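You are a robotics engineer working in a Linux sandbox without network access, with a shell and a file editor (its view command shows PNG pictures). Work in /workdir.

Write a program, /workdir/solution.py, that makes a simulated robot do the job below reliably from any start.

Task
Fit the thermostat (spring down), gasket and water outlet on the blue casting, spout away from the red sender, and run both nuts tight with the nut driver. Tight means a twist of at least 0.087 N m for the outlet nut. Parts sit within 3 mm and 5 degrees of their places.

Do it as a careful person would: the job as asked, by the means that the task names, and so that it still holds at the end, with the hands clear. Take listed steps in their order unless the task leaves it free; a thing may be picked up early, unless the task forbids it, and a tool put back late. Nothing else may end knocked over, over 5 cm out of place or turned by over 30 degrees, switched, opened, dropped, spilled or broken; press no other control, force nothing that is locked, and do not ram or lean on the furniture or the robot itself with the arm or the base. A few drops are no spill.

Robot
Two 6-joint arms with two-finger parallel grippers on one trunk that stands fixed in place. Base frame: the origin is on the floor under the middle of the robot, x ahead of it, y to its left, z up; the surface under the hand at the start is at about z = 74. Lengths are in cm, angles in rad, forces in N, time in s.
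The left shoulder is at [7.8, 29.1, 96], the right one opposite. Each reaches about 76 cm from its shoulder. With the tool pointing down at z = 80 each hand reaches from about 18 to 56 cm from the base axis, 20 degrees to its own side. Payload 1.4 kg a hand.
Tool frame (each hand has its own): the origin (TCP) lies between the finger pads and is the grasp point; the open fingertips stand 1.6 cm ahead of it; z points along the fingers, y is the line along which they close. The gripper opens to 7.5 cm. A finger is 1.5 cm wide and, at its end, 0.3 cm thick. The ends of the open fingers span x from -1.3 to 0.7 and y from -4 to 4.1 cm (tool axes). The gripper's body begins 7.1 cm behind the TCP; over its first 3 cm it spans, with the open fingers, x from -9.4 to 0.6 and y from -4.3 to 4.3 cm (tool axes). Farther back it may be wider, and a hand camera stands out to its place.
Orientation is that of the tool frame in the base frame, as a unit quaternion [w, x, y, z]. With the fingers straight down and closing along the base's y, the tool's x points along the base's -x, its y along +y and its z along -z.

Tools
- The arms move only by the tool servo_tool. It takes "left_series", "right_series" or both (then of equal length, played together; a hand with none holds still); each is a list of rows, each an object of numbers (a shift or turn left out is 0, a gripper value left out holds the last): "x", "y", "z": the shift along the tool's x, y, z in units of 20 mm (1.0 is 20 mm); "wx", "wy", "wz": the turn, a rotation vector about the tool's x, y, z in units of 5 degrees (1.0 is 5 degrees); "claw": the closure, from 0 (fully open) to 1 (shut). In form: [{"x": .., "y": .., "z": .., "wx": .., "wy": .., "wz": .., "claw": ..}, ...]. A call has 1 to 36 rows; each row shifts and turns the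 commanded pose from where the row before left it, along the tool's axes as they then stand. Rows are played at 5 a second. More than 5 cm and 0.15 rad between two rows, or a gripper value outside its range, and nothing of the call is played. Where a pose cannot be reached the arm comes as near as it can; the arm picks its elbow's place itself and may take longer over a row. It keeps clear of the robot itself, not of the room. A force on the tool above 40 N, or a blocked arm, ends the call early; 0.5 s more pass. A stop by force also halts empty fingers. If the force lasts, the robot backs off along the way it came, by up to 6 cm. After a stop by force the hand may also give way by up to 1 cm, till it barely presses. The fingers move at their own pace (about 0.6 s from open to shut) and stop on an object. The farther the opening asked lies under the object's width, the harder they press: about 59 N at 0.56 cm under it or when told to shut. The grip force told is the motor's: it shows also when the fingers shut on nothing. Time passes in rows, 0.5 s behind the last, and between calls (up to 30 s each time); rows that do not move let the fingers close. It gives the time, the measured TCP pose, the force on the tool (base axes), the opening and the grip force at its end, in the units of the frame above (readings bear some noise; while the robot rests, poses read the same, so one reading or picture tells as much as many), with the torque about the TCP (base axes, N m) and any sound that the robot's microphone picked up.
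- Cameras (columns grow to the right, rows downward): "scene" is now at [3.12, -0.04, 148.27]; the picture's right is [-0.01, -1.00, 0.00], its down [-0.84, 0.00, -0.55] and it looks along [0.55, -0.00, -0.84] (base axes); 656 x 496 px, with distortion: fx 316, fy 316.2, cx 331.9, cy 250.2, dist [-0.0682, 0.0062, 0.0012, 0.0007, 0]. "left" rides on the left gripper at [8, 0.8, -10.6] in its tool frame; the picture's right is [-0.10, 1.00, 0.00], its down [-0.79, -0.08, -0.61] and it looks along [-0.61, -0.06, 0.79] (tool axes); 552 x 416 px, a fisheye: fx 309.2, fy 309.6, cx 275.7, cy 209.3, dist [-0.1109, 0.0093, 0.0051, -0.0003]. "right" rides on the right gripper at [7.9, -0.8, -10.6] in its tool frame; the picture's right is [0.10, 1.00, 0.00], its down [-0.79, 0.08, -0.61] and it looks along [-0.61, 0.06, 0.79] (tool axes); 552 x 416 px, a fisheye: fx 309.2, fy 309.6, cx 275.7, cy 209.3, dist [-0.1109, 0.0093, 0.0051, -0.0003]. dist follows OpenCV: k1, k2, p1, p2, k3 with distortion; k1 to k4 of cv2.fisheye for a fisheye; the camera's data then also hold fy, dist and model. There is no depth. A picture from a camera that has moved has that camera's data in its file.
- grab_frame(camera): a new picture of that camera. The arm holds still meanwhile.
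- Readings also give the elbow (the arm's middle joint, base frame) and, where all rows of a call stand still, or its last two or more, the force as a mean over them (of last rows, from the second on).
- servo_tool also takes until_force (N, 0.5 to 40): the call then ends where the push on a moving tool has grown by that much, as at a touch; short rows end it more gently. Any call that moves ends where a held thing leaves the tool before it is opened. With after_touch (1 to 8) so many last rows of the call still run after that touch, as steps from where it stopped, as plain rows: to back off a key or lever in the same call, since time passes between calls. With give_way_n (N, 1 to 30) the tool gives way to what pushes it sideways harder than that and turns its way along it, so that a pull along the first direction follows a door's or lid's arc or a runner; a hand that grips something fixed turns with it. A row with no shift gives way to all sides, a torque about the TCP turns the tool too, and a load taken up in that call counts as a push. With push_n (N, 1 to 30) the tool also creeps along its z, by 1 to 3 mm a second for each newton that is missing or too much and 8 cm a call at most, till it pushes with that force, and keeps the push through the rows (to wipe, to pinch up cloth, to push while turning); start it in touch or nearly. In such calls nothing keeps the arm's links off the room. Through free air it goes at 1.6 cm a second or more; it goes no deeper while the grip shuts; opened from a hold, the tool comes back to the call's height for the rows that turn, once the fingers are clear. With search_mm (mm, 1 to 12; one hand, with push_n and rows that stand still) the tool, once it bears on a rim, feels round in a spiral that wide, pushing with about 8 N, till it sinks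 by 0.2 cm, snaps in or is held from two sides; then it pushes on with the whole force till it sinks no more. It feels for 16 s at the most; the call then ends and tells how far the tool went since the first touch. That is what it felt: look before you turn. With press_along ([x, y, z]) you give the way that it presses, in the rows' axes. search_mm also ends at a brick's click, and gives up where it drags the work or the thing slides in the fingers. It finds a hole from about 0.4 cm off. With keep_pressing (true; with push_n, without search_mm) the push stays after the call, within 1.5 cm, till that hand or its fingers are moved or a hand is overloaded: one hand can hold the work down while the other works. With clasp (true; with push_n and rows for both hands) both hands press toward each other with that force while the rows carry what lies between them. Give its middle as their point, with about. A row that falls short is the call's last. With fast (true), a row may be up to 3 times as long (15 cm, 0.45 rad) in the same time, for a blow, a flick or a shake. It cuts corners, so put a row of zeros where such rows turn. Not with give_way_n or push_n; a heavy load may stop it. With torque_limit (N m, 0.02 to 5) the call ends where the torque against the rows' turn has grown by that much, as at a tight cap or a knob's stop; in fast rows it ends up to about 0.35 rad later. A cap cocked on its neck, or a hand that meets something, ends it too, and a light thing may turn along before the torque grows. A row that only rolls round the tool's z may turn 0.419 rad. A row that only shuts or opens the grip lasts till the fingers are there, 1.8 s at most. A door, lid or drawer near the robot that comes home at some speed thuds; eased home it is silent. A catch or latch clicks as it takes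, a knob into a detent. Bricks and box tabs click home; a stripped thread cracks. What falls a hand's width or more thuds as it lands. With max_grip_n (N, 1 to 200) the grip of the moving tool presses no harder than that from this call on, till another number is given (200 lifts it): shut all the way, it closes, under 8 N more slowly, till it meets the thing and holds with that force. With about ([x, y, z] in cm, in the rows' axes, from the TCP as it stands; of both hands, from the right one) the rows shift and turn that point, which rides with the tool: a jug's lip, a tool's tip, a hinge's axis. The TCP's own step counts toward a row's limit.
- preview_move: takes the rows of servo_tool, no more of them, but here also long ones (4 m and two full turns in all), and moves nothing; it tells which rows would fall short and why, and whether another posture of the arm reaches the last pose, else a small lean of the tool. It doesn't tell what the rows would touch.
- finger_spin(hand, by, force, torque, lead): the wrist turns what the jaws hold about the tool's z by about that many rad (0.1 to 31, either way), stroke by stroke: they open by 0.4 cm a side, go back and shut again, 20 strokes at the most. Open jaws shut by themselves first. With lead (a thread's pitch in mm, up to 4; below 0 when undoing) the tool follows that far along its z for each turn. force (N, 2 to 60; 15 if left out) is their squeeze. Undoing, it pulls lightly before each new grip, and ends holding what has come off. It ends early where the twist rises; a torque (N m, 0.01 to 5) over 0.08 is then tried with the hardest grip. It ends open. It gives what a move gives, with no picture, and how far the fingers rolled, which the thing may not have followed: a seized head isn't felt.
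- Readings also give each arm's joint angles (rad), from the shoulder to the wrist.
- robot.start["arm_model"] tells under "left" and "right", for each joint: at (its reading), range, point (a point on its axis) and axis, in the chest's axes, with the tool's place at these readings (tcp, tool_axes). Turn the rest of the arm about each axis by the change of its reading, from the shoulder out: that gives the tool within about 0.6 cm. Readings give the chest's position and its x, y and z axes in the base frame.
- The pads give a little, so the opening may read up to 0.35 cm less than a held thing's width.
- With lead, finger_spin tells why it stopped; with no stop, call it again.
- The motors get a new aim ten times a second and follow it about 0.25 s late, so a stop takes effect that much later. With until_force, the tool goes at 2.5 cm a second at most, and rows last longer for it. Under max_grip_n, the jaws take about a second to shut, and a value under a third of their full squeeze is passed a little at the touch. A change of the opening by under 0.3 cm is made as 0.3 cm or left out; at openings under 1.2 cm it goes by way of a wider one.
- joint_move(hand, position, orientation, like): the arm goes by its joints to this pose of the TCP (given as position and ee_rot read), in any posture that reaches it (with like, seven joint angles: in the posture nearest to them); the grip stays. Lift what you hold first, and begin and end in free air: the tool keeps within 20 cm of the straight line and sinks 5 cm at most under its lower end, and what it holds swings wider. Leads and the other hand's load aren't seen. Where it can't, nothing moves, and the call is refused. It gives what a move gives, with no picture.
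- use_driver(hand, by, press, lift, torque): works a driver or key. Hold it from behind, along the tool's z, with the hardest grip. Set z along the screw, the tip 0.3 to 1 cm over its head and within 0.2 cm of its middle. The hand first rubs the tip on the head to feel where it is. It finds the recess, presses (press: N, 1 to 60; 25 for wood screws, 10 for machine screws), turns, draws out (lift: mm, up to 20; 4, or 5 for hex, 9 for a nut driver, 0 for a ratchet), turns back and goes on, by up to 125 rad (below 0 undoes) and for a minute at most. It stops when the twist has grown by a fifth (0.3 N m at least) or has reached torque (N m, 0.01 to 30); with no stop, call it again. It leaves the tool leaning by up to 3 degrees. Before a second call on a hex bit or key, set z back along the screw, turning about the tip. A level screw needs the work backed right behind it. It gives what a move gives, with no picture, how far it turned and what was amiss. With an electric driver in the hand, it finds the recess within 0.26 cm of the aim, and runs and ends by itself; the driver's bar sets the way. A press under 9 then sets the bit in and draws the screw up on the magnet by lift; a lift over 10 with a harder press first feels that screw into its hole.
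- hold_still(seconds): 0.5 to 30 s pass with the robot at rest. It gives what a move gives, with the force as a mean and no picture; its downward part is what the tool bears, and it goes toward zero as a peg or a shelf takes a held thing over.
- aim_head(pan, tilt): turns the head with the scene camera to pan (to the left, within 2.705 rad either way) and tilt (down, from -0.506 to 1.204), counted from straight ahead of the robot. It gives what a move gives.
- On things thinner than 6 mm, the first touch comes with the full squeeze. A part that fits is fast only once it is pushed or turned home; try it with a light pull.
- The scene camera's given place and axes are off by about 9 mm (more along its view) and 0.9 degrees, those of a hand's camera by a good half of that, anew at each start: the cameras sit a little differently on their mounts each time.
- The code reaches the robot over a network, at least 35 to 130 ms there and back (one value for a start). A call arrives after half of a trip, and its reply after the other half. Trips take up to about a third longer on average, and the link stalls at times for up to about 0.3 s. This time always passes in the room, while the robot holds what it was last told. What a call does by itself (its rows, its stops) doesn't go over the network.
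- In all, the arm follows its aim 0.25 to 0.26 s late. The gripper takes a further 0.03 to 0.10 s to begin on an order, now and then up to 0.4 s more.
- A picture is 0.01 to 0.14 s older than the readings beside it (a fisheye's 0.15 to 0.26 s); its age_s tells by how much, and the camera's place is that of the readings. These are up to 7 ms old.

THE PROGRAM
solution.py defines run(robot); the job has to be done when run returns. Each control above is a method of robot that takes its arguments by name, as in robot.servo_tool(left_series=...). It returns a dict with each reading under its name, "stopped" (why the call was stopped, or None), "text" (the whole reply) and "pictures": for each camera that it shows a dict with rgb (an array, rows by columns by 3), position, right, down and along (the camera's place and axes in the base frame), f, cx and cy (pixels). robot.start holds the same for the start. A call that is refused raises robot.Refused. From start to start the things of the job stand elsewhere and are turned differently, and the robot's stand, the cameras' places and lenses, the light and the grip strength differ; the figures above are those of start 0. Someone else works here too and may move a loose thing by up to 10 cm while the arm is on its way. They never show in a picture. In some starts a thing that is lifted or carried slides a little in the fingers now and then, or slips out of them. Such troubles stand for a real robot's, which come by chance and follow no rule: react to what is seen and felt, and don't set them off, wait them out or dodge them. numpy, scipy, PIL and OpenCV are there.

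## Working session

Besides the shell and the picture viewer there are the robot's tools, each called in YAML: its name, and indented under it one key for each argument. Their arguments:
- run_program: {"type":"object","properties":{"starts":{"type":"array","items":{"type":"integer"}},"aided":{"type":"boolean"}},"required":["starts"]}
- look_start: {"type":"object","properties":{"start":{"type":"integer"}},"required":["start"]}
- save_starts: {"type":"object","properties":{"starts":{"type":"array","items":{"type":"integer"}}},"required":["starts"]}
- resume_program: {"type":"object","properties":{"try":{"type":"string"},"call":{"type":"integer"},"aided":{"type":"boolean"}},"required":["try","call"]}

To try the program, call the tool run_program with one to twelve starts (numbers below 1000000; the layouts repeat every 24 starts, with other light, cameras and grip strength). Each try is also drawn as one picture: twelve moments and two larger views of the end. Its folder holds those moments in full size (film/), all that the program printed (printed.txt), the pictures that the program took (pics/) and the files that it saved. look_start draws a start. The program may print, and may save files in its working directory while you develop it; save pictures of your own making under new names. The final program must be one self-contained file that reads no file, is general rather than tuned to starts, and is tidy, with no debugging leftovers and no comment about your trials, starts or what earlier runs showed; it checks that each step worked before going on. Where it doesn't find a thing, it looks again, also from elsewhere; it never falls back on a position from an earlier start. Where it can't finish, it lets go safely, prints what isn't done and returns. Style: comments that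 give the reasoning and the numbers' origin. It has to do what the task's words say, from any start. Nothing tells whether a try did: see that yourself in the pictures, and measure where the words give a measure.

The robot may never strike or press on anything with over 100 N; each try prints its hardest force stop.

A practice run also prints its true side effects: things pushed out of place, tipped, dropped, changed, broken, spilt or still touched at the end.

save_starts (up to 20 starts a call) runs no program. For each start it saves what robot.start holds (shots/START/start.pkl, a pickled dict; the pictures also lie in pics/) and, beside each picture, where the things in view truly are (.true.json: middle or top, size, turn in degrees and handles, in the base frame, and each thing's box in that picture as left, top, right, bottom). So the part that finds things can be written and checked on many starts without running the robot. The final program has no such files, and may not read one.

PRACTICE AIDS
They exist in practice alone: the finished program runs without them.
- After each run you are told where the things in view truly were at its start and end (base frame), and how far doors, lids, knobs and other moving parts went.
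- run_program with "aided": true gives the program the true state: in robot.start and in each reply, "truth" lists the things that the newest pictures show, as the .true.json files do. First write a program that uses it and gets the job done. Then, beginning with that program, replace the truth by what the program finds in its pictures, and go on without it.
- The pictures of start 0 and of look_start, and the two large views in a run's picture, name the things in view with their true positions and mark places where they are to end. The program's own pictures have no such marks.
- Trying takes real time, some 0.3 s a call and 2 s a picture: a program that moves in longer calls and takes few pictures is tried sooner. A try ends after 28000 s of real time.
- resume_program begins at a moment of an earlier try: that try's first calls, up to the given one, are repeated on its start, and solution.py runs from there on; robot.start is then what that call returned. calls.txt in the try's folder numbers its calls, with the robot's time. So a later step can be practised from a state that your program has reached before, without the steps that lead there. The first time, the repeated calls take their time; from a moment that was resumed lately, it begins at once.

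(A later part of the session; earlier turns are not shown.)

```bash
cd /workdir; for s in 3 17 18 5 23; do echo "#### $s"; sed -n '/== 7/,$p' runs/030_start$s/log.txt | cut -c1-190 | grep -v "^  File\|^    " | head -40; done
```

```text
#### 3
== 7 putting the nut driver back call 492 t=1271 real 2177
[494]   look jump right [0.2  0.06 0.16] 0.91
[494]   held [ -3.21 -28.72   0.38] y10 t11.3 m 0.78 0.79 dg [-0.02 -0.03  0.  ] F [1.1 0.6 1.4]  true [ -4.2 -29.    5.2] y78 t12
[496]   held [ -3.16 -28.85  -1.74] y10 t11.7 m 0.78 0.79 dg [-0.02  0.01  0.01] F [ 4.1  0.3 -3. ]  true [ -4.2 -29.1   3. ] y78 t12
[500]   look jump right [0.16 0.07 0.2 ] 0.83
[500]   held [ -2.52 -28.82  -2.55] y10 t1.7 m 0.79 0.79 dg [-0.09 -0.    0.  ] F [-7.3 -0.3 12.7]  true [ -2.7 -28.9   2.4] y77 t1
[502]  lifted [ -2.32 -28.83  -0.04] y10 t2.2 F [ 1.2  0.9 -2.3]
[502]  hook_in False
[504]   held [ -3.4  -29.24  -1.73] y10 t11.5 m 0.88 0.89 dg [-0.05 -0.01  0.01] F [-0.2  0.   2.3]  true [ -4.4 -29.4   3.1] y76 t11
[507]   held [ -2.48 -28.81  -2.52] y10 t1.7 m 0.86 0.87 dg [-0.12  0.04  0.01] F [-4.3  0.5 11. ]  true [ -2.7 -28.9   2.4] y76 t1
[509]  lifted [ -2.35 -28.91  -0.06] y10 t2.2 F [ 1.5 -0.5 -3.2]
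[509]  hook_in False
[511]   held [ -2.97 -28.99  -1.73] y10 t11.2 m 0.84 0.86 dg [-0.07 -0.   -0.  ] F [ 0.1 -0.8  1.8]  true [ -3.9 -29.2   3.1] y75 t11
[515]   held [ -2.53 -28.79  -2.52] y10 t2.0 m 0.80 0.83 dg [-0.07 -0.    0.01] F [-1.7  0.2  8.8]  true [ -2.8 -28.9   2.4] y76 t2
[517]  lifted [ -2.54 -28.88  -0.03] y10 t2.1 F [ 1.2  0.5 -5.1]
[517]  hook_in False
[519]   held [ -3.15 -29.02  -1.57] y10 t11.5 m 0.84 0.86 dg [-0.03 -0.01 -0.  ] F [1.1 1.2 2.4]  true [ -4.1 -29.2   3.2] y75 t11
[523]   held [ -2.56 -28.83  -2.51] y10 t2.0 m 0.82 0.83 dg [-0.01  0.    0.  ] F [-5.  -0.4 11.9]  true [ -2.8 -28.9   2.4] y75 t2
[525]  lifted [ -2.39 -28.83   0.  ] y10 t2.3 F [ 1.9  0.5 -3.8]
[525]  hook_in False
[525]  RECOVER the nut driver does not go into its holder
[529]  lifted [ -2.35 -28.92   2.81] y9 t2.3 F [ 0.7  0.5 -4.7]
[531]   held [ -3.53 -29.1   -0.01] y10 t10.5 m 0.83 0.84 dg [-0.05 -0.01 -0.  ] F [0.  1.2 3.2]  true [ -4.4 -29.2   4.8] y75 t11
[533]   held [ -3.05 -28.96  -1.71] y10 t12.2 m 0.82 0.83 dg [0. 0. 0.] F [-1.5 -0.9  1.9]  true [ -4.1 -29.2   3.1] y75 t12
[537]   held [ -2.56 -28.82  -2.51] y10 t2.3 m 0.77 0.78 dg [-0.  0.  0.] F [-2.8  0.2 10.7]  true [ -2.8 -28.9   2.4] y75 t2
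[539]  lifted [ -2.29 -28.86   0.21] y10 t2.4 F [ 1.9  1.1 -2.8]
[539]  hook_in False
[541]   held [ -3.34 -29.01  -1.57] y10 t11.6 m 0.83 0.84 dg [-0.01 -0.01 -0.01] F [-0.7  0.5  2.9]  true [ -4.3 -29.2   3.2] y75 t12
[545]   held [ -2.48 -28.8   -2.51] y10 t2.8 m 0.80 0.81 dg [0.06 0.01 0.01] F [-5.4 -1.  12. ]  true [ -2.8 -28.9   2.4] y75 t2
[547]  lifted [ -2.22 -28.8    0.12] y10 t3.0 F [ 2.5  0.7 -3.3]
[547]  hook_in False
[549]   held [ -2.79 -28.88  -1.68] y10 t11.6 m 0.81 0.82 dg [-0.06 -0.01 -0.  ] F [0.2 0.5 1.6]  true [ -3.8 -29.1   3.1] y75 t11
[553]   held [ -2.44 -28.97  -2.49] y10 t2.4 m 0.83 0.83 dg [-0.03 -0.01  0.  ] F [-0.2  0.6  6. ]  true [ -2.7 -29.    2.4] y75 t3
[555]  lifted [ -2.2  -29.11   0.08] y9 t2.7 F [-0.2  0.8 -4.2]
[555]  hook_in False
[557]   held [ -3.11 -29.11  -1.54] y10 t11.8 m 0.86 0.86 dg [-0.02  0.01 -0.  ] F [0.1 1.5 2.2]  true [ -4.1 -29.3   3.3] y75 t12
[561]   held [ -2.61 -28.86  -2.5 ] y10 t2.2 m 0.80 0.81 dg [-0.01 -0.03  0.  ] F [-3.6 -0.6 10.8]  true [ -2.8 -28.9   2.4] y76 t3
[563]  lifted [ -2.38 -29.     0.04] y10 t2.7 F [ 2.3 -0.6 -5.4]
[563]  hook_in False
[563]  RECOVER the nut driver does not go into its holder
#### 17
== 7 putting the nut driver back call 390 t=1083 real 1890
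[392]   held [ -3.15 -28.91   0.21] y0 t11.6 m 0.79 0.79 dg [-0.02  0.02  0.  ] F [-0.8  0.6  1.5]  true [ -4.1 -29.    5. ] y-57 t12
[394]   held [ -3.02 -29.04  -1.66] y0 t12.0 m 0.83 0.83 dg [ 0.01 -0.   -0.  ] F [0.4 1.5 0.3]  true [ -4.1 -29.1   3.1] y-57 t12
[398]   look jump right [0.22 0.01 0.17] 0.90
[398]   held [ -2.07 -29.01  -2.54] y0 t2.9 m 0.87 0.87 dg [-0.05  0.06 -0.  ] F [-3.1  0.2 12.1]  true [ -2.4 -29.1   2.4] y-58 t2
[400]  lifted [ -2.06 -29.17  -0.16] y-0 t3.1 F [-0.8  0.2 -3.5]
[400]  hook_in False
[402]   held [ -3.5  -29.2   -1.89] y-0 t11.2 m 0.75 0.77 dg [-0.09 -0.03  0.01] F [ 2.5  0.2 -1. ]  true [ -4.5 -29.2   2.9] y-58 t10
[406]   look jump right [ 0.19 -0.01  0.18] 0.91
[406]   held [ -2.37 -28.99  -2.53] y0 t2.6 m 0.80 0.83 dg [-0.07  0.05  0.03] F [-3.  -0.6 12.2]  true [ -2.6 -29.1   2.4] y-58 t1
[408]  lifted [ -2.22 -29.09  -0.03] y-0 t3.2 F [ 1.7 -0.8 -2.1]
[408]  hook_in False
[410]   held [ -2.98 -29.18  -1.89] y-0 t11.4 m 0.75 0.84 dg [-0.03 -0.03  0.01] F [ 4.2 -0.2 -1.2]  true [ -4.  -29.2   2.9] y-58 t9
[414]   look jump right [0.2  0.1  0.14] 0.89
[414]   held [ -1.99 -29.    -2.51] y0 t3.0 m 0.80 0.79 dg [-0.06  0.01  0.01] F [-1.7  0.3  9.6]  true [ -2.3 -29.1   2.4] y-58 t1
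[416]  lifted [ -1.88 -29.23  -0.07] y-0 t3.2 F [ 2.9 -0.3 -3.2]
[416]  hook_in False
[418]   held [ -3.28 -29.18  -1.92] y-0 t10.8 m 0.79 0.85 dg [-0.09 -0.03  0.01] F [ 4.6  0.2 -1.5]  true [ -4.2 -29.2   2.9] y-58 t10
[422]   look jump right [0.19 0.07 0.17] 0.87
[422]   held [ -2.15 -29.07  -2.51] y-0 t2.4 m 0.81 0.81 dg [-0.11  0.01  0.01] F [-1.9  1.4 10.8]  true [ -2.4 -29.1   2.4] y-59 t1
[424]  lifted [ -2.07 -29.26   0.01] y-1 t2.9 F [ 3.7 -0.2 -2.8]
[424]  hook_in False
[424]  RECOVER the nut driver does not go into its holder
[428]  lifted [ -2.01 -29.27   2.93] y-1 t3.0 F [ 2.7 -1.  -1.7]
[430]   held [ -3.58 -29.25  -0.13] y-1 t10.1 m 0.80 0.84 dg [-0.06 -0.02  0.  ] F [ 4.1 -0.4 -0.8]  true [ -4.4 -29.3   4.7] y-59 t10
[432]   held [ -2.96 -29.    -1.59] y-0 t11.8 m 0.84 0.87 dg [-0.03  0.   -0.01] F [-0.9 -0.4  2.6]  true [ -3.9 -29.    3.2] y-58 t12
[436]   held [ -2.51 -28.98  -2.51] y0 t1.1 m 0.80 0.82 dg [-0.22  0.01  0.03] F [-4.  -0.2 13.2]  true [ -2.6 -29.    2.4] y-58 t0
[438]  lifted [ -2.41 -29.05  -0.1 ] y-0 t1.2 F [ 1.   0.2 -3.1]
[438]  hook_in False
[440]   held [ -3.33 -29.04  -1.74] y0 t11.8 m 0.80 0.84 dg [-0.02 -0.02  0.  ] F [ 2.2  0.3 -0.8]  true [ -4.3 -29.1   3. ] y-58 t11
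[443]   held [ -2.44 -29.01  -2.52] y0 t2.0 m 0.79 0.79 dg [-0.09 -0.01  0.01] F [-5.5  0.6 12.3]  true [ -2.7 -29.    2.4] y-58 t1
[445]  lifted [ -2.38 -29.14  -0.02] y-0 t2.0 F [-0.2 -0.6 -4.1]
[445]  hook_in False
[447]   held [ -2.97 -29.16  -1.79] y0 t11.4 m 0.78 0.82 dg [-0.05  0.    0.01] F [-0.1  0.3  2.8]  true [ -3.9 -29.2   3. ] y-58 t10
[451]   held [ -1.99 -29.2   -2.48] y0 t2.4 m 0.77 0.81 dg [-0.11 -0.01 -0.01] F [-0.4 -0.4  8.2]  true [ -2.2 -29.2   2.4] y-58 t2
[453]  lifted [ -1.79 -29.32  -0.01] y-0 t2.8 F [ 2.6  0.3 -3.4]
[453]  hook_in False
[455]   held [ -3.04 -29.15  -1.75] y0 t11.8 m 0.74 0.77 dg [-0.02  0.01  0.01] F [ 0.3 -0.1  3. ]  true [ -4.  -29.2   3. ] y-58 t12
[459]   held [ -2.13 -29.02  -2.5 ] y0 t1.9 m 0.77 0.79 dg [-0.2  -0.01  0.02] F [-2.9  0.1  9.1]  true [ -2.3 -29.    2.4] y-58 t1
[461]  lifted [ -1.88 -29.17   0.04] y0 t2.3 F [ 3.6 -0.3 -2.7]
#### 18
== 7 putting the nut driver back call 375 t=1068 real 1825
[377]   held [ -2.91 -28.72   0.24] y-0 t11.3 m 0.78 0.80 dg [-0.02  0.02  0.01] F [-0.4  0.   2.7]  true [ -3.9 -28.8   5. ] y2 t12
[379]   held [ -2.83 -28.9   -1.55] y0 t12.4 m 0.85 0.85 dg [0.   0.01 0.  ] F [0.4 0.3 2.3]  true [ -3.9 -29.    3.2] y4 t13
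[383]   look jump right [ 0.18 -0.04  0.19] 0.86
[383]   held [ -2.48 -28.97  -2.51] y-0 t1.7 m 0.84 0.84 dg [-0.11  0.01 -0.  ] F [-4.  -0.4 11.9]  true [ -2.7 -29.    2.4] y2 t2
[385]  lifted [ -2.27 -28.81   0.09] y-0 t2.1 F [ 1.6 -0.1 -3.1]
[385]  hook_in False
[387]   held [ -3.31 -28.78  -1.57] y-0 t11.7 m 0.84 0.85 dg [0.   0.01 0.01] F [ 0.9 -0.5  1.7]  true [ -4.4 -28.8   3.2] y2 t12
[391]   look jump right [0.17 0.09 0.16] 0.93
[391]   held [ -2.55 -28.92  -2.54] y-0 t0.9 m 0.77 0.79 dg [-0.22 -0.01  0.01] F [-4.   0.3 11.3]  true [ -2.7 -28.9   2.4] y2 t1
[393]  lifted [ -2.2  -28.85   0.06] y-0 t1.3 F [ 3.6 -0.5 -2.5]
[393]  hook_in False
[395]   held [ -2.8  -28.89  -1.69] y-0 t11.5 m 0.73 0.72 dg [-0.05  0.01  0.01] F [-0.4 -1.1  2.5]  true [ -3.8 -28.9   3.1] y2 t11
[399]   held [ -2.12 -28.82  -2.48] y-0 t2.3 m 0.79 0.77 dg [-0.06 -0.01  0.  ] F [-0.4 -1.9  7.8]  true [ -2.4 -28.8   2.4] y2 t3
[401]  lifted [ -1.87 -28.71  -0.09] y-1 t2.8 F [ 4.4  0.8 -3.3]
[401]  hook_in False
[403]   held [ -3.05 -28.78  -1.68] y0 t11.6 m 0.77 0.79 dg [-0.02  0.01  0.01] F [-0.3 -0.9  2.3]  true [ -4.1 -28.8   3.1] y2 t12
[406]   held [ -2.02 -28.8   -2.47] y-0 t3.1 m 0.81 0.82 dg [ 0.   -0.02 -0.01] F [-4.6  0.3  7.8]  true [ -2.3 -28.8   2.4] y2 t4
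[408]  lifted [ -1.81 -28.77  -0.06] y-1 t3.3 F [ 0.1  0.  -4.2]
[408]  hook_in False
[408]  RECOVER the nut driver does not go into its holder
[412]  lifted [ -1.87 -28.76   2.83] y-1 t3.3 F [-0.1 -0.2 -3.7]
[414]   held [ -3.4  -28.91  -0.07] y-0 t10.7 m 0.76 0.77 dg [-0.07  0.    0.03] F [ 0.6 -0.1  3.4]  true [ -4.3 -28.9   4.7] y2 t12
[416]   held [ -3.01 -28.87  -1.67] y-0 t12.2 m 0.80 0.80 dg [ 0.06  0.01 -0.02] F [0.2 0.3 1.7]  true [ -4.1 -28.9   3.1] y2 t13
[420]   held [ -2.43 -28.99  -2.51] y-0 t1.7 m 0.76 0.75 dg [-0.11 -0.01 -0.  ] F [-6.  -1.3 11.6]  true [ -2.7 -29.    2.4] y2 t2
[422]  lifted [ -2.11 -29.02   0.01] y-0 t2.4 F [ 4.1  0.2 -2.4]
[422]  hook_in False
[424]   held [ -3.25 -28.87  -1.67] y0 t11.9 m 0.72 0.73 dg [-0.03 -0.    0.01] F [ 0.1 -1.4  2.8]  true [ -4.3 -28.9   3.1] y2 t12
[428]   held [ -2.3  -29.03  -2.5 ] y-0 t2.4 m 0.77 0.79 dg [-0.13 -0.01  0.02] F [-5.4 -1.2 10.3]  true [ -2.6 -29.    2.4] y2 t2
[430]  lifted [ -1.96 -29.01   0.06] y-1 t3.1 F [ 3.4  0.2 -3.3]
[430]  hook_in False
[432]   held [ -2.77 -28.92  -1.66] y-0 t11.5 m 0.72 0.73 dg [-0.07  0.   -0.  ] F [ 0.7 -0.3  2.5]  true [ -3.8 -28.9   3.1] y2 t11
[436]   held [ -2.23 -28.87  -2.49] y-0 t2.6 m 0.80 0.80 dg [-0.03 -0.01  0.  ] F [-0.7  0.2  5.7]  true [ -2.5 -28.9   2.4] y2 t3
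[438]  lifted [ -1.88 -28.79   0.1 ] y-1 t3.3 F [ 2.5  0.3 -3.7]
[438]  hook_in False
[440]   held [ -2.94 -28.85  -1.62] y-0 t11.8 m 0.77 0.78 dg [-0.03 -0.    0.  ] F [ 4.  -0.4 -3.6]  true [ -4.  -28.9   3.1] y2 t12
[444]   held [ -2.29 -28.93  -2.48] y-0 t2.3 m 0.71 0.72 dg [-0.09 -0.    0.01] F [-5.1 -0.4  6.4]  true [ -2.5 -28.9   2.4] y2 t3
[446]  lifted [ -2.05 -28.92   0.03] y-1 t2.7 F [ 0.   0.4 -4.5]
[446]  hook_in False
[446]  RECOVER the nut driver does not go into its holder
#### 5
== 7 putting the nut driver back call 416 t=1113 real 1968
[418]   POOR LOOK left None
[418]   held [ -3.52 -29.12   0.14] y10 t10.7 m 0.79 0.78 dg [-0.03  0.03  0.  ] F [-1.   0.7  2.5]  true [ -4.1 -28.3   4.7] y15 t11
[420]   look jump left [-0.08  0.04 -0.24] 0.96
[420]   held [ -3.3  -29.38  -1.58] y10 t11.9 m 0.78 0.79 dg [ 0.   -0.02 -0.01] F [0.5 0.5 2.5]  true [ -3.9 -28.6   3.2] y13 t12
[422]   held [ -3.25 -29.45  -1.55] y10 t12.3 m 0.79 0.80 dg [-0.   -0.01 -0.01] F [ 2.1 -2.1  0.4]  true [ -3.9 -28.6   3.2] y13 t12
[426]   held [ -3.   -29.65  -2.48] y10 t2.0 m 0.83 0.85 dg [-0.02  0.13  0.02] F [ 3.6 -4.3  2.2]  true [ -3.2 -29.5   2.4] y11 t2
[428]  lifted [ -2.96 -29.82   0.18] y10 t2.2 F [-1.5  2.9 -2.2]
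[428]  hook_in False
[430]   look jump left [-0.12  0.02 -0.27] 0.95
[430]   held [ -3.5  -29.02  -1.99] y10 t11.4 m 0.79 0.81 dg [-0.01  0.03 -0.01] F [ 4.3 -5.3 -4. ]  true [ -4.1 -28.3   2.8] y9 t11
[432]   held [ -3.52 -29.12  -1.83] y10 t11.6 m 0.76 0.77 dg [-0.    0.02 -0.  ] F [-0.1 -0.2 -3.3]  true [ -4.1 -28.4   3. ] y9 t12
[436]   held [ -3.57 -28.97  -3.23] y10 t0.2 m 0.82 0.82 dg [ 0.   -0.01  0.01] F [ 0.6 -0.1  1. ]  true [ -3.6 -29.    1.7] y9 t0
[436]  hook_in True
[438]   held [ -3.51 -28.99  -5.29] y10 t0.5 m 0.81 0.82 dg [-0.01 -0.05  0.  ] F [ 0.4 -1.3  2.3]  true [ -3.5 -28.9  -0.4] y9 t1
[442]   POOR LOOK left None
[442]  check nut driver [ -3.53 -28.98  -5.33] y14 t1.8 m 0.82  true [ -3.5 -29.   -0.6] y9 t0
real 2053 cpu 110 {'cpu_costs': 21, 'cpu_travel': 2, 'cpu_look': 46, 'cpu_spot': 11, 'cpu_plan': 21, 'cpu_lift': 0, 'cpu_see_held': 36, 'cpu_pick': 9, 'cpu_rub': 0, 'cpu_recover': 0, 'cpu_fi
#### 23
== 7 putting the nut driver back call 458 t=1223 real 2012
[460]   look jump right [0.11 0.14 0.18] 0.93
[460]   held [ -3.34 -28.83   0.25] y0 t10.9 m 0.87 0.88 dg [-0.07  0.02 -0.01] F [-0.2 -0.3  2.4]  true [ -4.4 -28.9   5.1] y2 t12
[462]   held [ -3.1  -29.12  -1.55] y-0 t12.0 m 0.85 0.86 dg [-0.01  0.   -0.  ] F [-0.2  0.2  2. ]  true [ -4.2 -29.1   3.2] y0 t13
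[465]   look jump right [0.13 0.03 0.28] 0.94
[465]   held [ -2.58 -29.04  -2.54] y0 t1.7 m 0.81 0.82 dg [-0.08 -0.02 -0.  ] F [-1.9  0.  11.5]  true [ -2.9 -29.1   2.4] y0 t3
[467]  lifted [ -2.4  -29.08  -0.07] y-0 t1.9 F [ 0.7  0.7 -4.6]
[467]  hook_in False
[469]   held [ -3.91 -29.1   -2.22] y-0 t4.0 m 0.42 0.73 dg [-0.7  -0.01 -0.47] F [0.7 0.1 1.9]  true [ -4.3 -29.2   2.7] y0 t15
[471]   held [ -2.22 -28.93  -1.19] y-0 t22.4 m 0.66 0.83 dg [1.05 0.01 0.03] F [ 0.2 -0.4  2.6]  true [ -4.3 -29.    3.4] y0 t23
[473]   held [ -3.1  -29.01  -1.6 ] y-0 t12.6 m 0.81 0.83 dg [ 0.02  0.   -0.02] F [-0.5  0.7 -4.1]  true [ -4.4 -29.    3.3] y0 t13
[477]   held [ -3.36 -29.    -3.33] y-1 t1.0 m 0.82 0.80 dg [0.05 0.03 0.  ] F [0.7 0.7 1.7]  true [ -3.6 -29.1   1.7] y0 t1
[477]  hook_in True
[479]   held [ -3.39 -28.99  -5.41] y-1 t0.7 m 0.80 0.80 dg [-0.03  0.02 -0.01] F [ 0.9 -1.   2.4]  true [ -3.6 -29.1  -0.4] y0 t1
[483]  check nut driver [ -3.51 -29.01  -5.6 ] y-0 t1.2 m 0.93  true [ -3.5 -29.   -0.6] y0 t0
real 2094 cpu 141 {'cpu_costs': 26, 'cpu_travel': 3, 'cpu_look': 62, 'cpu_spot': 13, 'cpu_plan': 27, 'cpu_lift': 1, 'cpu_see_held': 51, 'cpu_pick': 13, 'cpu_rub': 0, 'cpu_see_nut': 8, 'cpu_h
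```

```bash
cd /workdir; for s in 0 4 ; do echo "#### $s"; cat runs/030_start$s/log.txt | cut -c1-170 | grep -v "^  File\|^    " | head -120; done
```

```text
#### 0
[6]   look jump left [ 0.79 -0.49  0.09] 0.81
[8]   look jump left [ 0.25 -0.19  0.11] 0.84
[10]   look jump left [-0.16 -0.   -0.21] 0.79
[13]   look jump right [ 0.68 -0.24 -0.26] 0.73
[15]   look jump right [-0.03  0.29  0.06] 0.78
[17]  spot nut driver [ -3.58 -29.01  -5.51] y2 t0.4  true [ -3.5 -29.   -0.6] y0 t0
[17]  spot gasket [ 6.51 22.01 -4.7 ] y-0 t0.2  true [ 6.5 22.  -4.6] y0 t0
[17]  spot thermostat [-12.52   2.47  -4.47] y-2 t0.1  true [-12.5   2.5  -5.2] y-70 t0
[17]  spot outlet [  5.52 -20.05  -5.54] y0 t0.2  true [  6.9 -20.   -1.8] y0 t0
[17]  spot nut [ -7.68 -27.03  -5.07] y38 t0.0  true [ -7.7 -27.   -5.1] y155 t0
[17]  spot nut [-12.04 -16.12  -6.56] y26 t0.1  true [-12.  -16.1  -6.6] y27 t0
== 0 the thermostat call 17 t=32 real 61
[17]  plan thermostat left pen 0.0 lean 30 q [-26.  27.  32. -87.   8.   4.] -> [-22.  45. -10. -62.   7.   3.] goal
[20]  spot thermostat [-12.58   2.5   -4.46] y-3 t0.1  true [-12.5   2.5  -5.2] y-70 t0
[20]  plan thermostat left pen 0.0 lean 30 q [-26.  27.  32. -86.   7.   4.] -> [-22.  45. -11. -62.   7.   3.] goal
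[30]   held [-12.61   2.47  -0.09] y-3 t0.9 m 0.93 0.94 dg [-0.07  0.06  0.03] F [ 0.  -0.8 -4. ]  true [-12.5   2.4  -0.8] y-71 t1
[30]  pick thermostat True 2.85
[32]   look jump left [-0.16 -0.13 -0.15] 0.81
[32]   held [-0.35  0.03  5.04] y-0 t0.8 m 0.93 0.93 dg [ 0.   -0.   -0.01] F [0.2 0.1 1.4]  true [-0.3  0.   4.3] y-68 t1
[34]   held [-0.07  0.08  3.17] y0 t0.4 m 0.93 0.92 dg [ 0.   -0.01  0.  ] F [-1.   0.2  1.9]  true [0.  0.1 2.5] y-68 t0
[38]   held [-0.08  0.06  0.7 ] y0 t0.4 m 0.91 0.91 dg [-0. -0. -0.] F [-7.5  3.2 -0.9]  true [0. 0. 0.] y-68 t1
[42]  rubbed 0.4 7.5 [-0.17  0.09 -0.32] y0 t0.5
[43]   held [-0.02  0.   -0.17] y0 t0.4 m 0.91 0.94 dg [ 0.02 -0.01  0.04] F [ 4.4 -2.3  7.6]  true [ 0.   0.  -0.9] y-69 t0
[47]  check thermostat [-0.    0.02 -0.2 ] y0 t0.2 m 0.91  true [ 0.   0.  -0.9] y-69 t0
== 1 the gasket call 47 t=92 real 152
[47]  plan gasket left pen 0.0 lean 37 q [  9.  65. -38. -33. -33. -80.] -> [-17.  42.  -6. -59. -25. -49.] goal
[49]   look jump left [-0.07 -0.2   0.16] 0.61
[49]  spot gasket [ 6.54 22.03 -4.62] y-1 t0.0  true [ 6.5 22.  -4.6] y0 t0
[49]  plan gasket left pen 0.0 lean 37 q [  9.  66. -39. -32. -33. -81.] -> [-17.  43.  -6. -59. -25. -50.] goal
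[51]   POOR LOOK left 0.58 519
[59]   held [ 6.45 22.26 -0.26] y4 t0.5 m 0.85 0.85 dg [-0.1   0.21  0.03] F [ 0.5 -0.1 -1.9]  true [ 6.5 22.1 -0.3] y4 t0
[59]  pick gasket True 1.21
[61]  RECOVER the gasket can't be made out in the hand
[65]   held [-0.02  0.03  2.15] y0 t0.4 m 0.66 0.66 dg [-0.    0.01 -0.01] F [-1.9  0.4  1.8]  true [ 0.1 -0.1  2.1] y0 t1
[69]  rubbed 0.2 1.5 [-0.15  0.17  0.37] y0 t0.4
[70]   held [-0.18  0.12  0.4 ] y0 t0.9 m 0.72 0.73 dg [-0.    0.01  0.06] F [ 3.1 -0.7  0.3]  true [-0.1  0.   0.4] y0 t1
[74]  check gasket [-0.14  0.09  0.11] y1 t0.5 m 0.96  true [-0.1  0.   0.1] y0 t0
== 2 the outlet call 74 t=138 real 226
[74]  plan outlet right pen 0.0 lean 45 q [ 22.  52.  -6. -91.  -1.  -3.] -> [ 44.  64. -43. -63. -16. -19.] goal
[77]  spot outlet [  5.43 -19.96  -5.52] y-1 t0.3  true [  6.9 -20.   -1.8] y0 t0
[77]  plan outlet right pen 0.0 lean 45 q [ 22.  52.  -6. -91.  -1.  -4.] -> [ 44.  64. -43. -63. -15. -19.] goal
[87]   held [  5.41 -20.04  -1.44] y-0 t0.6 m 0.75 0.75 dg [ 0.04 -0.03  0.02] F [ 0.4 -0.5 -5.2]  true [  6.9 -20.    2.3] y0 t0
[87]  pick outlet True 5.03
[89]   look jump right [ 0.2  -0.01 -0.39] 0.76
[89]   held [-0.25  0.08  3.52] y1 t1.4 m 0.72 0.73 dg [-0.   -0.01 -0.  ] F [-8.4 -8.8 -0.8]  true [1.1 0.1 7.3] y0 t1
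[91]   held [-0.28 -0.12  1.62] y0 t1.1 m 0.81 0.82 dg [-0. -0. -0.] F [ 7.4  8.4 -1. ]  true [ 1.1 -0.1  5.4] y0 t1
[93]   held [-0.18 -0.03  1.73] y0 t0.4 m 0.79 0.81 dg [-0.  0.  0.] F [ 7.1  8.2 -3.4]  true [1.2 0.  5.5] y0 t0
[97]  rubbed 0.25 5 [-0.01 -0.03 -0.02] y0 t0.2
[98]   held [-0.06 -0.02  0.17] y0 t0.9 m 0.76 0.75 dg [-0.04 -0.01  0.01] F [2.4 4.1 5.4]  true [1.3 0.  3.9] y0 t0
[102]   look jump right [-0.06 -0.06 -0.28] 0.77
[102]  check outlet [-0.05 -0.01  0.16] y0 t0.4 m 0.75  true [1.3 0.  3.9] y0 t0
== 3 starting the left nut call 102 t=190 real 329
[102]  plan nut left pen 0.0 lean 40 q [-52.  67. -37. -64.  22.  20.] -> [-20.  35.   7. -78.  16.  12.] goal
[105]   look jump left [ 0.07  0.26 -0.46] 0.79
[105]  spot nut [ -7.59 -27.05  -5.06] y34 t0.0  true [ -7.7 -27.   -5.1] y155 t0
[105]  plan nut left pen 0.0 lean 40 q [-52.  66. -35. -67.  19.  17.] -> [-20.  35.   7. -78.  16.  12.] goal
[115]   look jump left [-0.08  0.15 -0.28] 0.81
[115]   held [ -7.57 -26.94  -1.05] y35 t0.9 m 0.76 0.85 dg [ 0.03 -0.    0.08] F [ 0.7 -0.8 -3. ]  true [ -7.7 -26.9  -1.1] y153 t1
[115]  pick nut True 0.9
[117]   look jump left [ 0.11 -0.17  0.16] 0.73
[117]   held [0.26 4.27 4.95] y60 t0.6 m 0.83 0.92 dg [-0.01 -0.    0.  ] F [ 0.  -0.5  1.2]  true [0.2 4.2 4.9] y179 t1
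[119]   held [-0.03  4.57  2.49] y60 t0.4 m 0.86 0.96 dg [0. 0. 0.] F [-1.7  0.4  2.3]  true [-0.1  4.6  2.5] y179 t0
[122]  rubbed 0.25 6 [-0.18  4.66  1.73] y60 t0.5
[124]   held [-0.06  4.65  1.93] y30 t0.3 m 0.86 0.90 dg [ 0.01 -0.01  0.03] F [-4.9  1.  -6.7]  true [0.  4.6 1.9] y149 t0
[129]  check nut [-0.    4.62  1.92] y30 t0.3 m 0.95  true [0.  4.6 1.9] y149 t0
== 4 starting the right nut call 129 t=247 real 443
[129]  plan nut left pen 0.0 lean 32 q [-45.  48.   2. -80.  10.   7.] -> [-29.  48. -20. -55.  18.  22.] goal
[131]  spot nut [-12.15 -16.18  -6.56] y24 t0.1  true [-12.  -16.1  -6.6] y27 t0
[131]  plan nut left pen 0.0 lean 32 q [-45.  48.   2. -80.   8.   4.] -> [-29.  48. -20. -55.  18.  22.] goal
[141]   held [-12.01 -16.17  -2.26] y26 t0.7 m 0.82 0.82 dg [ 0.02 -0.01  0.07] F [ 0.6  0.2 -3.1]  true [-11.9 -16.1  -2.3] y26 t0
[141]  pick nut True 0.9
[143]   held [ 0.15 -4.81  4.63] y60 t0.7 m 0.86 0.89 dg [-0.  0. -0.] F [-6.5  4.1 -1.1]  true [ 0.  -4.8  4.7] y59 t1
[145]   held [ 0.01 -4.67  2.5 ] y60 t0.3 m 0.86 0.91 dg [0. 0. 0.] F [ 3.6 -2.9  1.3]  true [-0.1 -4.6  2.5] y59 t0
[148]  rubbed 0.25 6 [ 0.   -4.51  1.74] y60 t0.1
[150]   look jump left [-0.06  0.02 -0.26] 0.71
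[150]   held [ 0.06 -4.63  1.85] y30 t0.2 m 0.78 0.80 dg [ 0.   -0.    0.01] F [ -7.6   3.7 -11.4]  true [-0.1 -4.6  1.9] y29 t0
[155]  check nut [ 0.02 -4.6   1.88] y30 t0.8 m 0.97  true [-0.1 -4.6  1.9] y29 t0
== 5 tightening the left nut call 155 t=291 real 548
[155]  plan nut driver left pen 0.0 lean 60 q [-45.  62. -25. -93.  -8.  -9.] -> [-26.  28.  14. -90.  42.  25.] goal
[157]  spot nut driver [ -3.45 -29.07  -5.53] y-10 t0.2  true [ -3.5 -29.   -0.6] y0 t0
[157]  plan nut driver left pen 0.0 lean 65 q [-42.  64. -27. -98. -22. -15.] -> [ -27.   29.   17. -100.   45.   22.] goal
[159]   look jump left [-0.32 -0.16 -0.13] 0.82
[167]  lifted [ -3.25 -29.26  -1.02] y-11 t0.6 F [ 2.4 -1.7 -3.7]
[168]   POOR LOOK left None
[168]   held [ -3.39 -29.14  -0.92] y-9 t1.3 m 0.81 0.81 dg [-0.14  0.17  0.06] F [ 2.4 -1.7 -3.7]  true [ -3.3 -28.8   3.7] y-8 t1
[168]  pick nut driver True 2.61
[170]   look jump left [ 0.15 -0.19  0.25] 0.77
[170]  RECOVER a nut can't be made out on its stud
[174]  RECOVER a nut can't be made out on its stud
[178]  see_nut [0.   4.6  1.91] y29 t0.0  true [0.  4.6 1.9] y149 t0
[180]   held [0.08 4.48 3.36] y30 t9.2 m 0.78 0.77 dg [ 0.   -0.02 -0.  ] F [-4.6  0.1  0.7]  true [-0.6  4.9  8.2] y29 t9
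[182]   held [0.23 4.56 3.39] y29 t9.3 m 0.77 0.78 dg [ 0.01  0.01 -0.  ] F [-1.8 -1.   1.6]  true [-0.5  5.   8.2] y29 t10
[186]   POOR LOOK left 0.60 334
[186]   held [0.08 4.59 1.54] y14 t0.6 m 0.73 0.76 dg [ 0.04 -0.02 -0.01] F [-2.7  0.4  4.2]  true [0.  4.7 6.4] y15 t1
[186]  hook_in True
[271]  drive 73 [0.14 0.07 0.03 0.1  0.07 0.13 0.05 0.03 0.05 0.   0.18 0.42] open 2.61 2.65 2.69
[273]   POOR LOOK left 0.55 360
[275]  lifted [0.28 4.54 3.92] y10 t0.7 F [ 4.2 -0.5 -3.2]
[276]   POOR LOOK left 0.59 223
[276]   held [0.34 4.58 3.99] y11 t0.3 m 0.78 0.77 dg [0.06 0.04 0.06] F [ 4.2 -0.5 -3.2]  true [0.3 4.6 8.9] y15 t0
[277]   POOR LOOK left 0.59 226
[277]  RECOVER a nut can't be made out on its stud
[281]   held [-0.25  4.85  4.45] y80 t1.2 m 0.71 0.71 dg [ 0.01  0.01 -0.  ] F [ 0.4 -0.1  2.4]  true [-0.2  4.8  9.3] y84 t1
Traceback (most recent call last):
<run_path>.Failed: a nut can't be made out on its stud

real 1271 cpu 61 {'cpu_costs': 2, 'cpu_travel': 2, 'cpu_look': 29, 'cpu_spot': 10, 'cpu_plan': 2, 'cpu_lift': 0, 'cpu_see_held': 22, 'cpu_pick': 8, 'cpu_rub': 0, 'cpu_rec
#### 4
[6]   look jump left [ 0.33 -0.09  0.05] 0.84
[13]   look jump right [ 0.19 -1.34 -0.44] 0.70
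[15]   look jump right [ 0.19  0.27 -0.18] 0.70
[17]  spot nut driver [ -3.51 -29.02  -5.49] y5 t0.3  true [ -3.5 -29.   -0.6] y0 t0
[17]  spot gasket [ 6.51 22.03 -4.73] y-0 t0.0  true [ 6.5 22.  -4.6] y0 t0
[17]  spot thermostat [-14.54  23.64  -4.71] y151 t55.6  true [-14.   23.3  -5.1] y132 t56
[17]  spot outlet [  1.59 -19.85  -5.53] y71 t0.2  true [  2.  -18.5  -1.8] y71 t0
[17]  spot nut [-11.01  13.57  -6.49] y-92 t90.0  true [-11.   13.6  -6.5] y-180 t90
[17]  spot nut [-8.95  4.8  -5.03] y17 t0.1  true [-8.9  4.8 -5.1] y81 t0
== 0 the thermostat call 17 t=35 real 60
[17]  plan thermostat left pen 0.0 lean 46 q [  25.   29.   72. -146.  -13.   84.] -> [-21.  42.  -5. -67.   2.   4.] goal
[20]  spot thermostat [-14.71  23.56  -4.67] y152 t55.7  true [-14.   23.3  -5.1] y132 t56
[20]  plan thermostat left pen 0.0 lean 46 q [  25.   29.   72. -146.  -13.   84.] -> [-21.  42.  -5. -67.   1.   4.] goal
[30]   held [-14.77  23.52  -0.15] y151 t54.4 m 0.89 0.90 dg [0.02 0.03 0.11] F [ 0.  -1.  -4.5]  true [-14.   23.3  -0.7] y132 t54
[30]  pick thermostat True 2.97
[32]   held [-0.27  0.04  5.09] y45 t1.2 m 0.93 0.91 dg [-0.    0.02  0.  ] F [0.3 0.6 0.9]  true [-0.3  0.   4.4] y15 t1
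[34]   held [-0.09 -0.07  3.11] y45 t0.5 m 0.89 0.89 dg [ 0. -0.  0.] F [ 0.9 -1.   2. ]  true [ 0.  -0.1  2.4] y15 t0
[38]   held [-0.07 -0.08  0.85] y45 t0.2 m 0.84 0.83 dg [-0.01 -0.   -0.  ] F [-0.7  0.5  2.1]  true [ 0.  -0.1  0.1] y15 t1
[42]  rubbed 0.4 7.5 [-0.08  0.01 -0.25] y45 t0.3
[43]   held [ 0.1  -0.12 -0.08] y45 t1.0 m 0.91 0.93 dg [ 0.01 -0.03  0.03] F [ 1.6 -0.5  8.9]  true [ 0.1 -0.2 -0.7] y13 t2
[45]   look jump left [-0.04  0.13 -0.21] 0.71
[45]   held [-0.06 -0.02  0.3 ] y45 t0.5 m 0.92 0.91 dg [-0.   -0.01  0.01] F [-1.7  0.4 -2.2]  true [ 0.   0.  -0.4] y13 t1
[47]   held [ 0.1  -0.14  0.62] y45 t0.5 m 0.84 0.87 dg [ 0. -0.  0.] F [-2.2  1.5 -2.2]  true [ 0.1 -0.2 -0.1] y13 t1
[51]  rubbed 0.5599999999999999 7.5 [-0.15  0.12 -0.39] y45 t0.5
[52]   look jump left [ 0.14 -0.19  0.15] 0.70
[52]   held [-0.01 -0.08 -0.13] y45 t1.0 m 0.75 0.93 dg [-0.   0.   0.1] F [3.  0.  7.4]  true [ 0.  -0.1 -0.9] y11 t0
[56]  check thermostat [ 0.07 -0.09 -0.17] y45 t0.4 m 0.93  true [ 0.1 -0.1 -0.9] y11 t0
== 1 the gasket call 56 t=117 real 187
[56]  plan gasket left pen 0.0 lean 30 q [  9.  63. -35. -35. -31. -78.] -> [-18.  43.  -9. -54. -25. -49.] goal
[58]   POOR LOOK left 0.60 637
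[58]  spot gasket [ 6.52 22.04 -4.61] y-0 t0.1  true [ 6.5 22.  -4.6] y0 t0
[58]  plan gasket left pen 0.0 lean 30 q [  9.  63. -36. -35. -31. -79.] -> [-18.  43.  -9. -54. -24. -49.] goal
[60]   POOR LOOK left 0.56 537
[68]   held [ 6.57 22.43  0.07] y6 t3.0 m 0.92 0.92 dg [-0.11  0.27  0.24] F [-3.2 -1.  -1. ]  true [ 6.6 22.3  0. ] y6 t3
[68]  pick gasket True 1.23
[70]   held [-0.03 -0.22  4.04] y0 t0.2 m 0.50 0.48 dg [-0.01  0.02  0.  ] F [2.8 0.2 1.2]  true [ 0.  -0.3  4. ] y0 t1
[72]   held [-0.05 -0.21  2.36] y0 t0.1 m 0.74 0.74 dg [-0.    0.01  0.  ] F [ 1.  -1.   1.5]  true [ 0.  -0.3  2.3] y0 t1
[75] STOPPED stopped in row 8 (left hand): the held thing left the tool; the commanded pose is now the measured one
[75] TEXT stopped in row 8 (left hand): the held thing left the tool; the commanded pose is now the measured one
[76]  RECOVER the left arm was stopped: stopped in row 8 (left hand): the held thing left the tool; the commanded pose is now the measured one
[80]  FIND gasket
[83]   look jump right [ 0.17 -0.13 -0.19] 0.70
[83]  spot gasket None  true [0.1 0.  0.1] y0 t0
[86]  spot gasket None  true [0.1 0.  0.1] y0 t0
[89]  spot gasket None  true [0.1 0.  0.1] y0 t0
[92]  spot gasket None  true [0.1 0.  0.1] y0 t0
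[95]  spot gasket None  true [0.1 0.  0.1] y0 t0
[97]  spot gasket None  true [0.1 0.  0.1] y0 t0
[99]  spot gasket None  true [0.1 0.  0.1] y0 t0
[102]   look jump left [ 0.24 -0.03  0.12] 0.75
[102]  spot gasket None  true [0.1 0.  0.1] y0 t0
[105]  spot gasket None  true [0.1 0.  0.1] y0 t0
[108]  spot gasket None  true [0.1 0.  0.1] y0 t0
[110]  spot gasket None  true [0.1 0.  0.1] y0 t0
[113]  spot gasket None  true [0.1 0.  0.1] y0 t0
[115]   look jump right [0.17 0.21 0.02] 0.72
[115]  spot gasket None  true [0.1 0.  0.1] y0 t0
[118]  spot gasket None  true [0.1 0.  0.1] y0 t0
[118]  RECOVER the gasket was not found
[120]  FIND gasket
[123]  spot gasket None  true [0.1 0.  0.1] y0 t0
[126]  spot gasket None  true [0.1 0.  0.1] y0 t0
[129]  spot gasket None  true [0.1 0.  0.1] y0 t0
[132]  spot gasket None  true [0.1 0.  0.1] y0 t0
[135]  spot gasket None  true [0.1 0.  0.1] y0 t0
[137]  spot gasket None  true [0.1 0.  0.1] y0 t0
[139]  spot gasket None  true [0.1 0.  0.1] y0 t0
[142]  spot gasket None  true [0.1 0.  0.1] y0 t0
[145]  spot gasket None  true [0.1 0.  0.1] y0 t0
[148]  spot gasket None  true [0.1 0.  0.1] y0 t0
[150]  spot gasket None  true [0.1 0.  0.1] y0 t0
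[153]  spot gasket None  true [0.1 0.  0.1] y0 t0
[155]  spot gasket None  true [0.1 0.  0.1] y0 t0
[158]  spot gasket None  true [0.1 0.  0.1] y0 t0
[158]  RECOVER the gasket was not found
[160]  FIND gasket
[163]  spot gasket None  true [0.1 0.  0.1] y0 t0
[166]  spot gasket None  true [0.1 0.  0.1] y0 t0
[169]  spot gasket None  true [0.1 0.  0.1] y0 t0
[172]  spot gasket None  true [0.1 0.  0.1] y0 t0
[175]  spot gasket None  true [0.1 0.  0.1] y0 t0
[177]  spot gasket None  true [0.1 0.  0.1] y0 t0
[179]  spot gasket None  true [0.1 0.  0.1] y0 t0
[182]  spot gasket None  true [0.1 0.  0.1] y0 t0
[185]  spot gasket None  true [0.1 0.  0.1] y0 t0
[188]  spot gasket None  true [0.1 0.  0.1] y0 t0
[190]  spot gasket None  true [0.1 0.  0.1] y0 t0
[193]  spot gasket None  true [0.1 0.  0.1] y0 t0
[195]  spot gasket None  true [0.1 0.  0.1] y0 t0
[198]  spot gasket None  true [0.1 0.  0.1] y0 t0
Traceback (most recent call last):
<run_path>.Failed: the gasket was not found

real 569 cpu 55 {'cpu_costs': 1, 'cpu_travel': 5, 'cpu_look': 33, 'cpu_spot': 10, 'cpu_plan': 0, 'cpu_lift': 0, 'cpu_see_held': 10, 'cpu_pick': 3, 'cpu_rub': 0, 'cpu_reco
```

```bash
cd /workdir; for s in 1 19 20 ; do echo "#### $s"; cat runs/030_start$s/log.txt | cut -c1-170 | grep -v "^  File\|^    \|look jump\|spot nut None" | grep -B4 -A2 "RECOVER\|STOPPED\|Failed" | grep -v TEXT | head -90; done
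```

```text
#### 1
[47]  plan gasket left pen 0.0 lean 23 q [ -6.  50. -10. -50. -20. -66.] -> [-34.  46. -16. -50. -13. -37.] goal
[49]   POOR LOOK left 0.58 517
[57]   held [ 6.31 22.31 -0.17] y4 t0.1 m 0.89 0.89 dg [-0.1   0.29  0.1 ] F [-2.5  0.2 -1.2]  true [ 6.3 22.2 -0.2] y4 t1
[57]  pick gasket True 1.25
[59]  RECOVER the gasket can't be made out in the hand
[63]   held [-0.    0.03  2.  ] y0 t0.3 m 0.74 0.75 dg [-0.02  0.01  0.02] F [ 3.  -1.8  1.8]  true [0. 0. 2.] y0 t1
[67]  rubbed 0.2 1.5 [0.01 0.13 0.47] y0 t0.3
--
== 5 tightening the left nut call 147 t=302 real 546
[147]  plan nut driver right pen 0.0 lean 44 q [   5.   12.   49. -110.   -2.   -3.] -> [ 35.  42. -20. -62.  31.  35.] goal
[149]  spot nut driver [ -3.57 -29.    -5.52] y-12 t0.2  true [ -3.5 -29.   -0.6] y-2 t0
[149]  plan nut driver right pen 0.0 lean 45 q [   9.   13.   48. -108.  -14.  -15.] -> [ 35.  42. -20. -62.  30.  36.] goal
[160] STOPPED stopped in row 6 (right hand): the held thing left the tool; the commanded pose is now the measured one
[161]  RECOVER the right arm was stopped: stopped in row 6 (right hand): the held thing left the tool; the commanded pose is now the measured one
[165]  FIND nut driver
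[167]  spot nut driver [ -3.51 -28.97  -5.5 ] y-19 t0.3  true [ -3.5 -29.   -0.6] y-18 t0
--
[212]   held [-0.09  4.51  3.03] y47 t8.6 m 0.76 0.76 dg [-0.02  0.01  0.01] F [ 5.3  4.6 -2. ]  true [-0.7  4.   7.9] y60 t9
[216]   held [0.06 4.62 2.18] y32 t0.4 m 0.79 0.78 dg [-0.04  0.   -0.02] F [-1.5 -1.1 10.6]  true [0.  4.6 7.1] y45 t1
[218]  lifted [0.19 4.7  4.7 ] y32 t0.6 F [ 4.9  4.5 -0.8]
[218]  hook_in False
[218]  RECOVER the socket does not go over the nut
[222]  see_nut [0.   4.6  1.85] y30 t0.0  true [0.  4.6 1.9] y29 t0
[224]   held [0.16 4.42 2.97] y31 t9.0 m 0.71 0.71 dg [-0.01 -0.   -0.01] F [ 2.9  2.9 -0.5]  true [-0.6  4.1  7.8] y44 t9
--
[332]   held [-0.25 -4.78  1.25] y4 t0.5 m 0.70 0.76 dg [ 0.01  0.07 -0.02] F [-0.2  0.1  1.6]  true [ 0.  -4.7  6.2] y60 t23
[332]  hook_in True
[335]  drive 2 [-0.01  0.04] open 0.0 1.335 2.67
[335]  RECOVER the nut driver is not between the fingers
[339]  plan nut driver right pen 0.0 lean 35 q [ 30.  32.  -5. -63.  17.  26.] -> [ 29.  34. -11. -56.  23.  36.] goal
[341]  spot nut driver None  true [-17.8  -3.3  -5.6] y40 t90
[341]  FIND nut driver
[343]  spot nut driver [-21.12   0.31  -5.41] y-135 t90.6  true [-17.8  -3.3  -5.6] y40 t90
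[343]  RECOVER the nut driver can't be reached as it lies
[345]  RECOVER the nut driver can't be reached as it lies
Traceback (most recent call last):
<run_path>.Failed: the nut driver can't be reached as it lies

real 1438 cpu 96 {'cpu_costs': 7, 'cpu_travel': 3, 'cpu_look': 46, 'cpu_spot': 14, 'cpu_plan': 3, 'cpu_lift': 1, 'cpu_see_held': 35, 'cpu_pick': 9, 'cpu_rub': 0, 'cpu_rec
#### 19
[75]  plan outlet right pen 0.0 lean 30 q [ 20.  52. -15. -61. -23. -42.] -> [ 45.  24.  42. -91.  21.  44.] STOP [-20.   -10.    -6.94] y-110 t0.7
[85]   held [  7.71 -23.78  -1.25] y129 t0.6 m 0.70 0.70 dg [-0.04 -0.02  0.22] F [-0.2  0.5 -4.3]  true [  6.9 -22.8   2.4] y130 t0
[85]  pick outlet True 5.05
[87]   held [-20.1  -10.42  -4.01] y-111 t0.4 m 0.53 0.49 dg [ 0.  0. -0.] F [ 0.6 -0.4  0.9]  true [-20.5 -11.7  -0.3] y-111 t0
[89]  RECOVER the outlet can't be made out in the hand
[94]  RECOVER the outlet can't be made out in the hand
[99]   held [-20.31  -2.58  -4.16] y-140 t2.2 m 0.51 0.48 dg [0.01 0.01 0.01] F [-2.2 -4.   0.3]  true [-21.3  -3.3  -0.4] y-140 t2
[101]  RECOVER the outlet can't be made out in the hand
[106]   held [-20.33  -0.25  -3.99] y-140 t2.6 m 0.75 0.76 dg [0. 0. 0.] F [-2.  -5.  -0.7]  true [-21.3  -1.   -0.3] y-139 t3
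[108]   held [-20.12   0.01  -5.66] y-140 t2.4 m 0.71 0.71 dg [-0.  0.  0.] F [-0.1  0.   1.5]  true [-21.1  -0.7  -1.9] y-140 t3
--
[151]   held [-11.25  15.57  -2.12] y0 t1.3 m 0.78 0.79 dg [-0.03 -0.01 -0.05] F [ 0.1  1.9 -3.9]  true [-11.3  15.6  -2.1] y18 t1
[151]  pick nut True 1.02
[153]   held [0.06 4.3  4.84] y-10 t0.3 m 0.78 0.80 dg [ 0.   -0.    0.01] F [-4.2  2.4  0. ]  true [0.  4.4 4.8] y9 t1
[155]   held [-0.11  4.49  2.55] y-10 t0.4 m 0.77 0.76 dg [-0.    0.01 -0.01] F [-1.3  0.   2.4]  true [-0.2  4.5  2.6] y9 t1
[158] STOPPED stopped in row 5 (left hand): the held thing left the tool; the commanded pose is now the measured one
[159]  RECOVER the left arm was stopped: stopped in row 5 (left hand): the held thing left the tool; the commanded pose is now the measured one
[163]  FIND nut
[196]  RECOVER the nut was not found
[198]  FIND nut
[232]  RECOVER the nut was not found
[234]  FIND nut
Traceback (most recent call last):
<run_path>.Failed: the nut was not found

real 761 cpu 99 {'cpu_costs': 5, 'cpu_travel': 5, 'cpu_look': 56, 'cpu_spot': 15, 'cpu_plan': 6, 'cpu_lift': 0, 'cpu_see_held': 18, 'cpu_pick': 7, 'cpu_rub': 0, 'cpu_reco
#### 20
[49]   POOR LOOK left 0.58 632
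[49]  spot gasket [ 6.52 22.03 -4.62] y-0 t0.1  true [ 6.5 22.  -4.6] y0 t0
[49]  plan gasket left pen 0.0 lean 30 q [ -8.  50.  -8. -56. -29. -60.] -> [-36.  48. -17. -56. -19. -32.] goal
[51]   POOR LOOK left 0.53 521
[58] STOPPED stopped in row 5 (left hand): the held thing left the tool; the commanded pose is now the measured one
[59]  RECOVER the left arm was stopped: stopped in row 5 (left hand): the held thing left the tool; the commanded pose is now the measured one
[63]  FIND gasket
[65]  spot gasket [ 6.55 22.27 -4.68] y5 t0.2  true [ 6.6 22.2 -4.6] y6 t0
--
[110]   held [-0.17  0.01  2.11] y-0 t0.4 m 0.74 0.74 dg [ 0.01 -0.    0.01] F [-0.5 -0.5  0.8]  true [1.1 0.2 5.5] y0 t0
[114]  rubbed 0.25 5 [ 0.13 -0.09  0.34] y-0 t0.5
[115]   held [ 0.05 -0.19  0.43] y-0 t0.3 m 0.68 0.68 dg [-0.03  0.01  0.01] F [2.  1.1 8.2]  true [1.3 0.  3.9] y0 t1
[119]  check outlet [ 0.02 -0.13  0.49] y0 t0.0 m 0.64  true [1.3 0.  3.9] y0 t0
[119]  RECOVER the outlet is not in its place
Traceback (most recent call last):
<run_path>.Failed: the outlet is not in its place

During handling of the above exception, another exception occurred:

Traceback (most recent call last):
<run_path>.Failed: a pose is out of the right arm's reach

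real 386 cpu 43 {'cpu_costs': 1, 'cpu_travel': 1, 'cpu_look': 18, 'cpu_spot': 12, 'cpu_plan': 1, 'cpu_lift': 0, 'cpu_see_held': 12, 'cpu_pick': 5, 'cpu_rub': 0, 'cpu_reco
```

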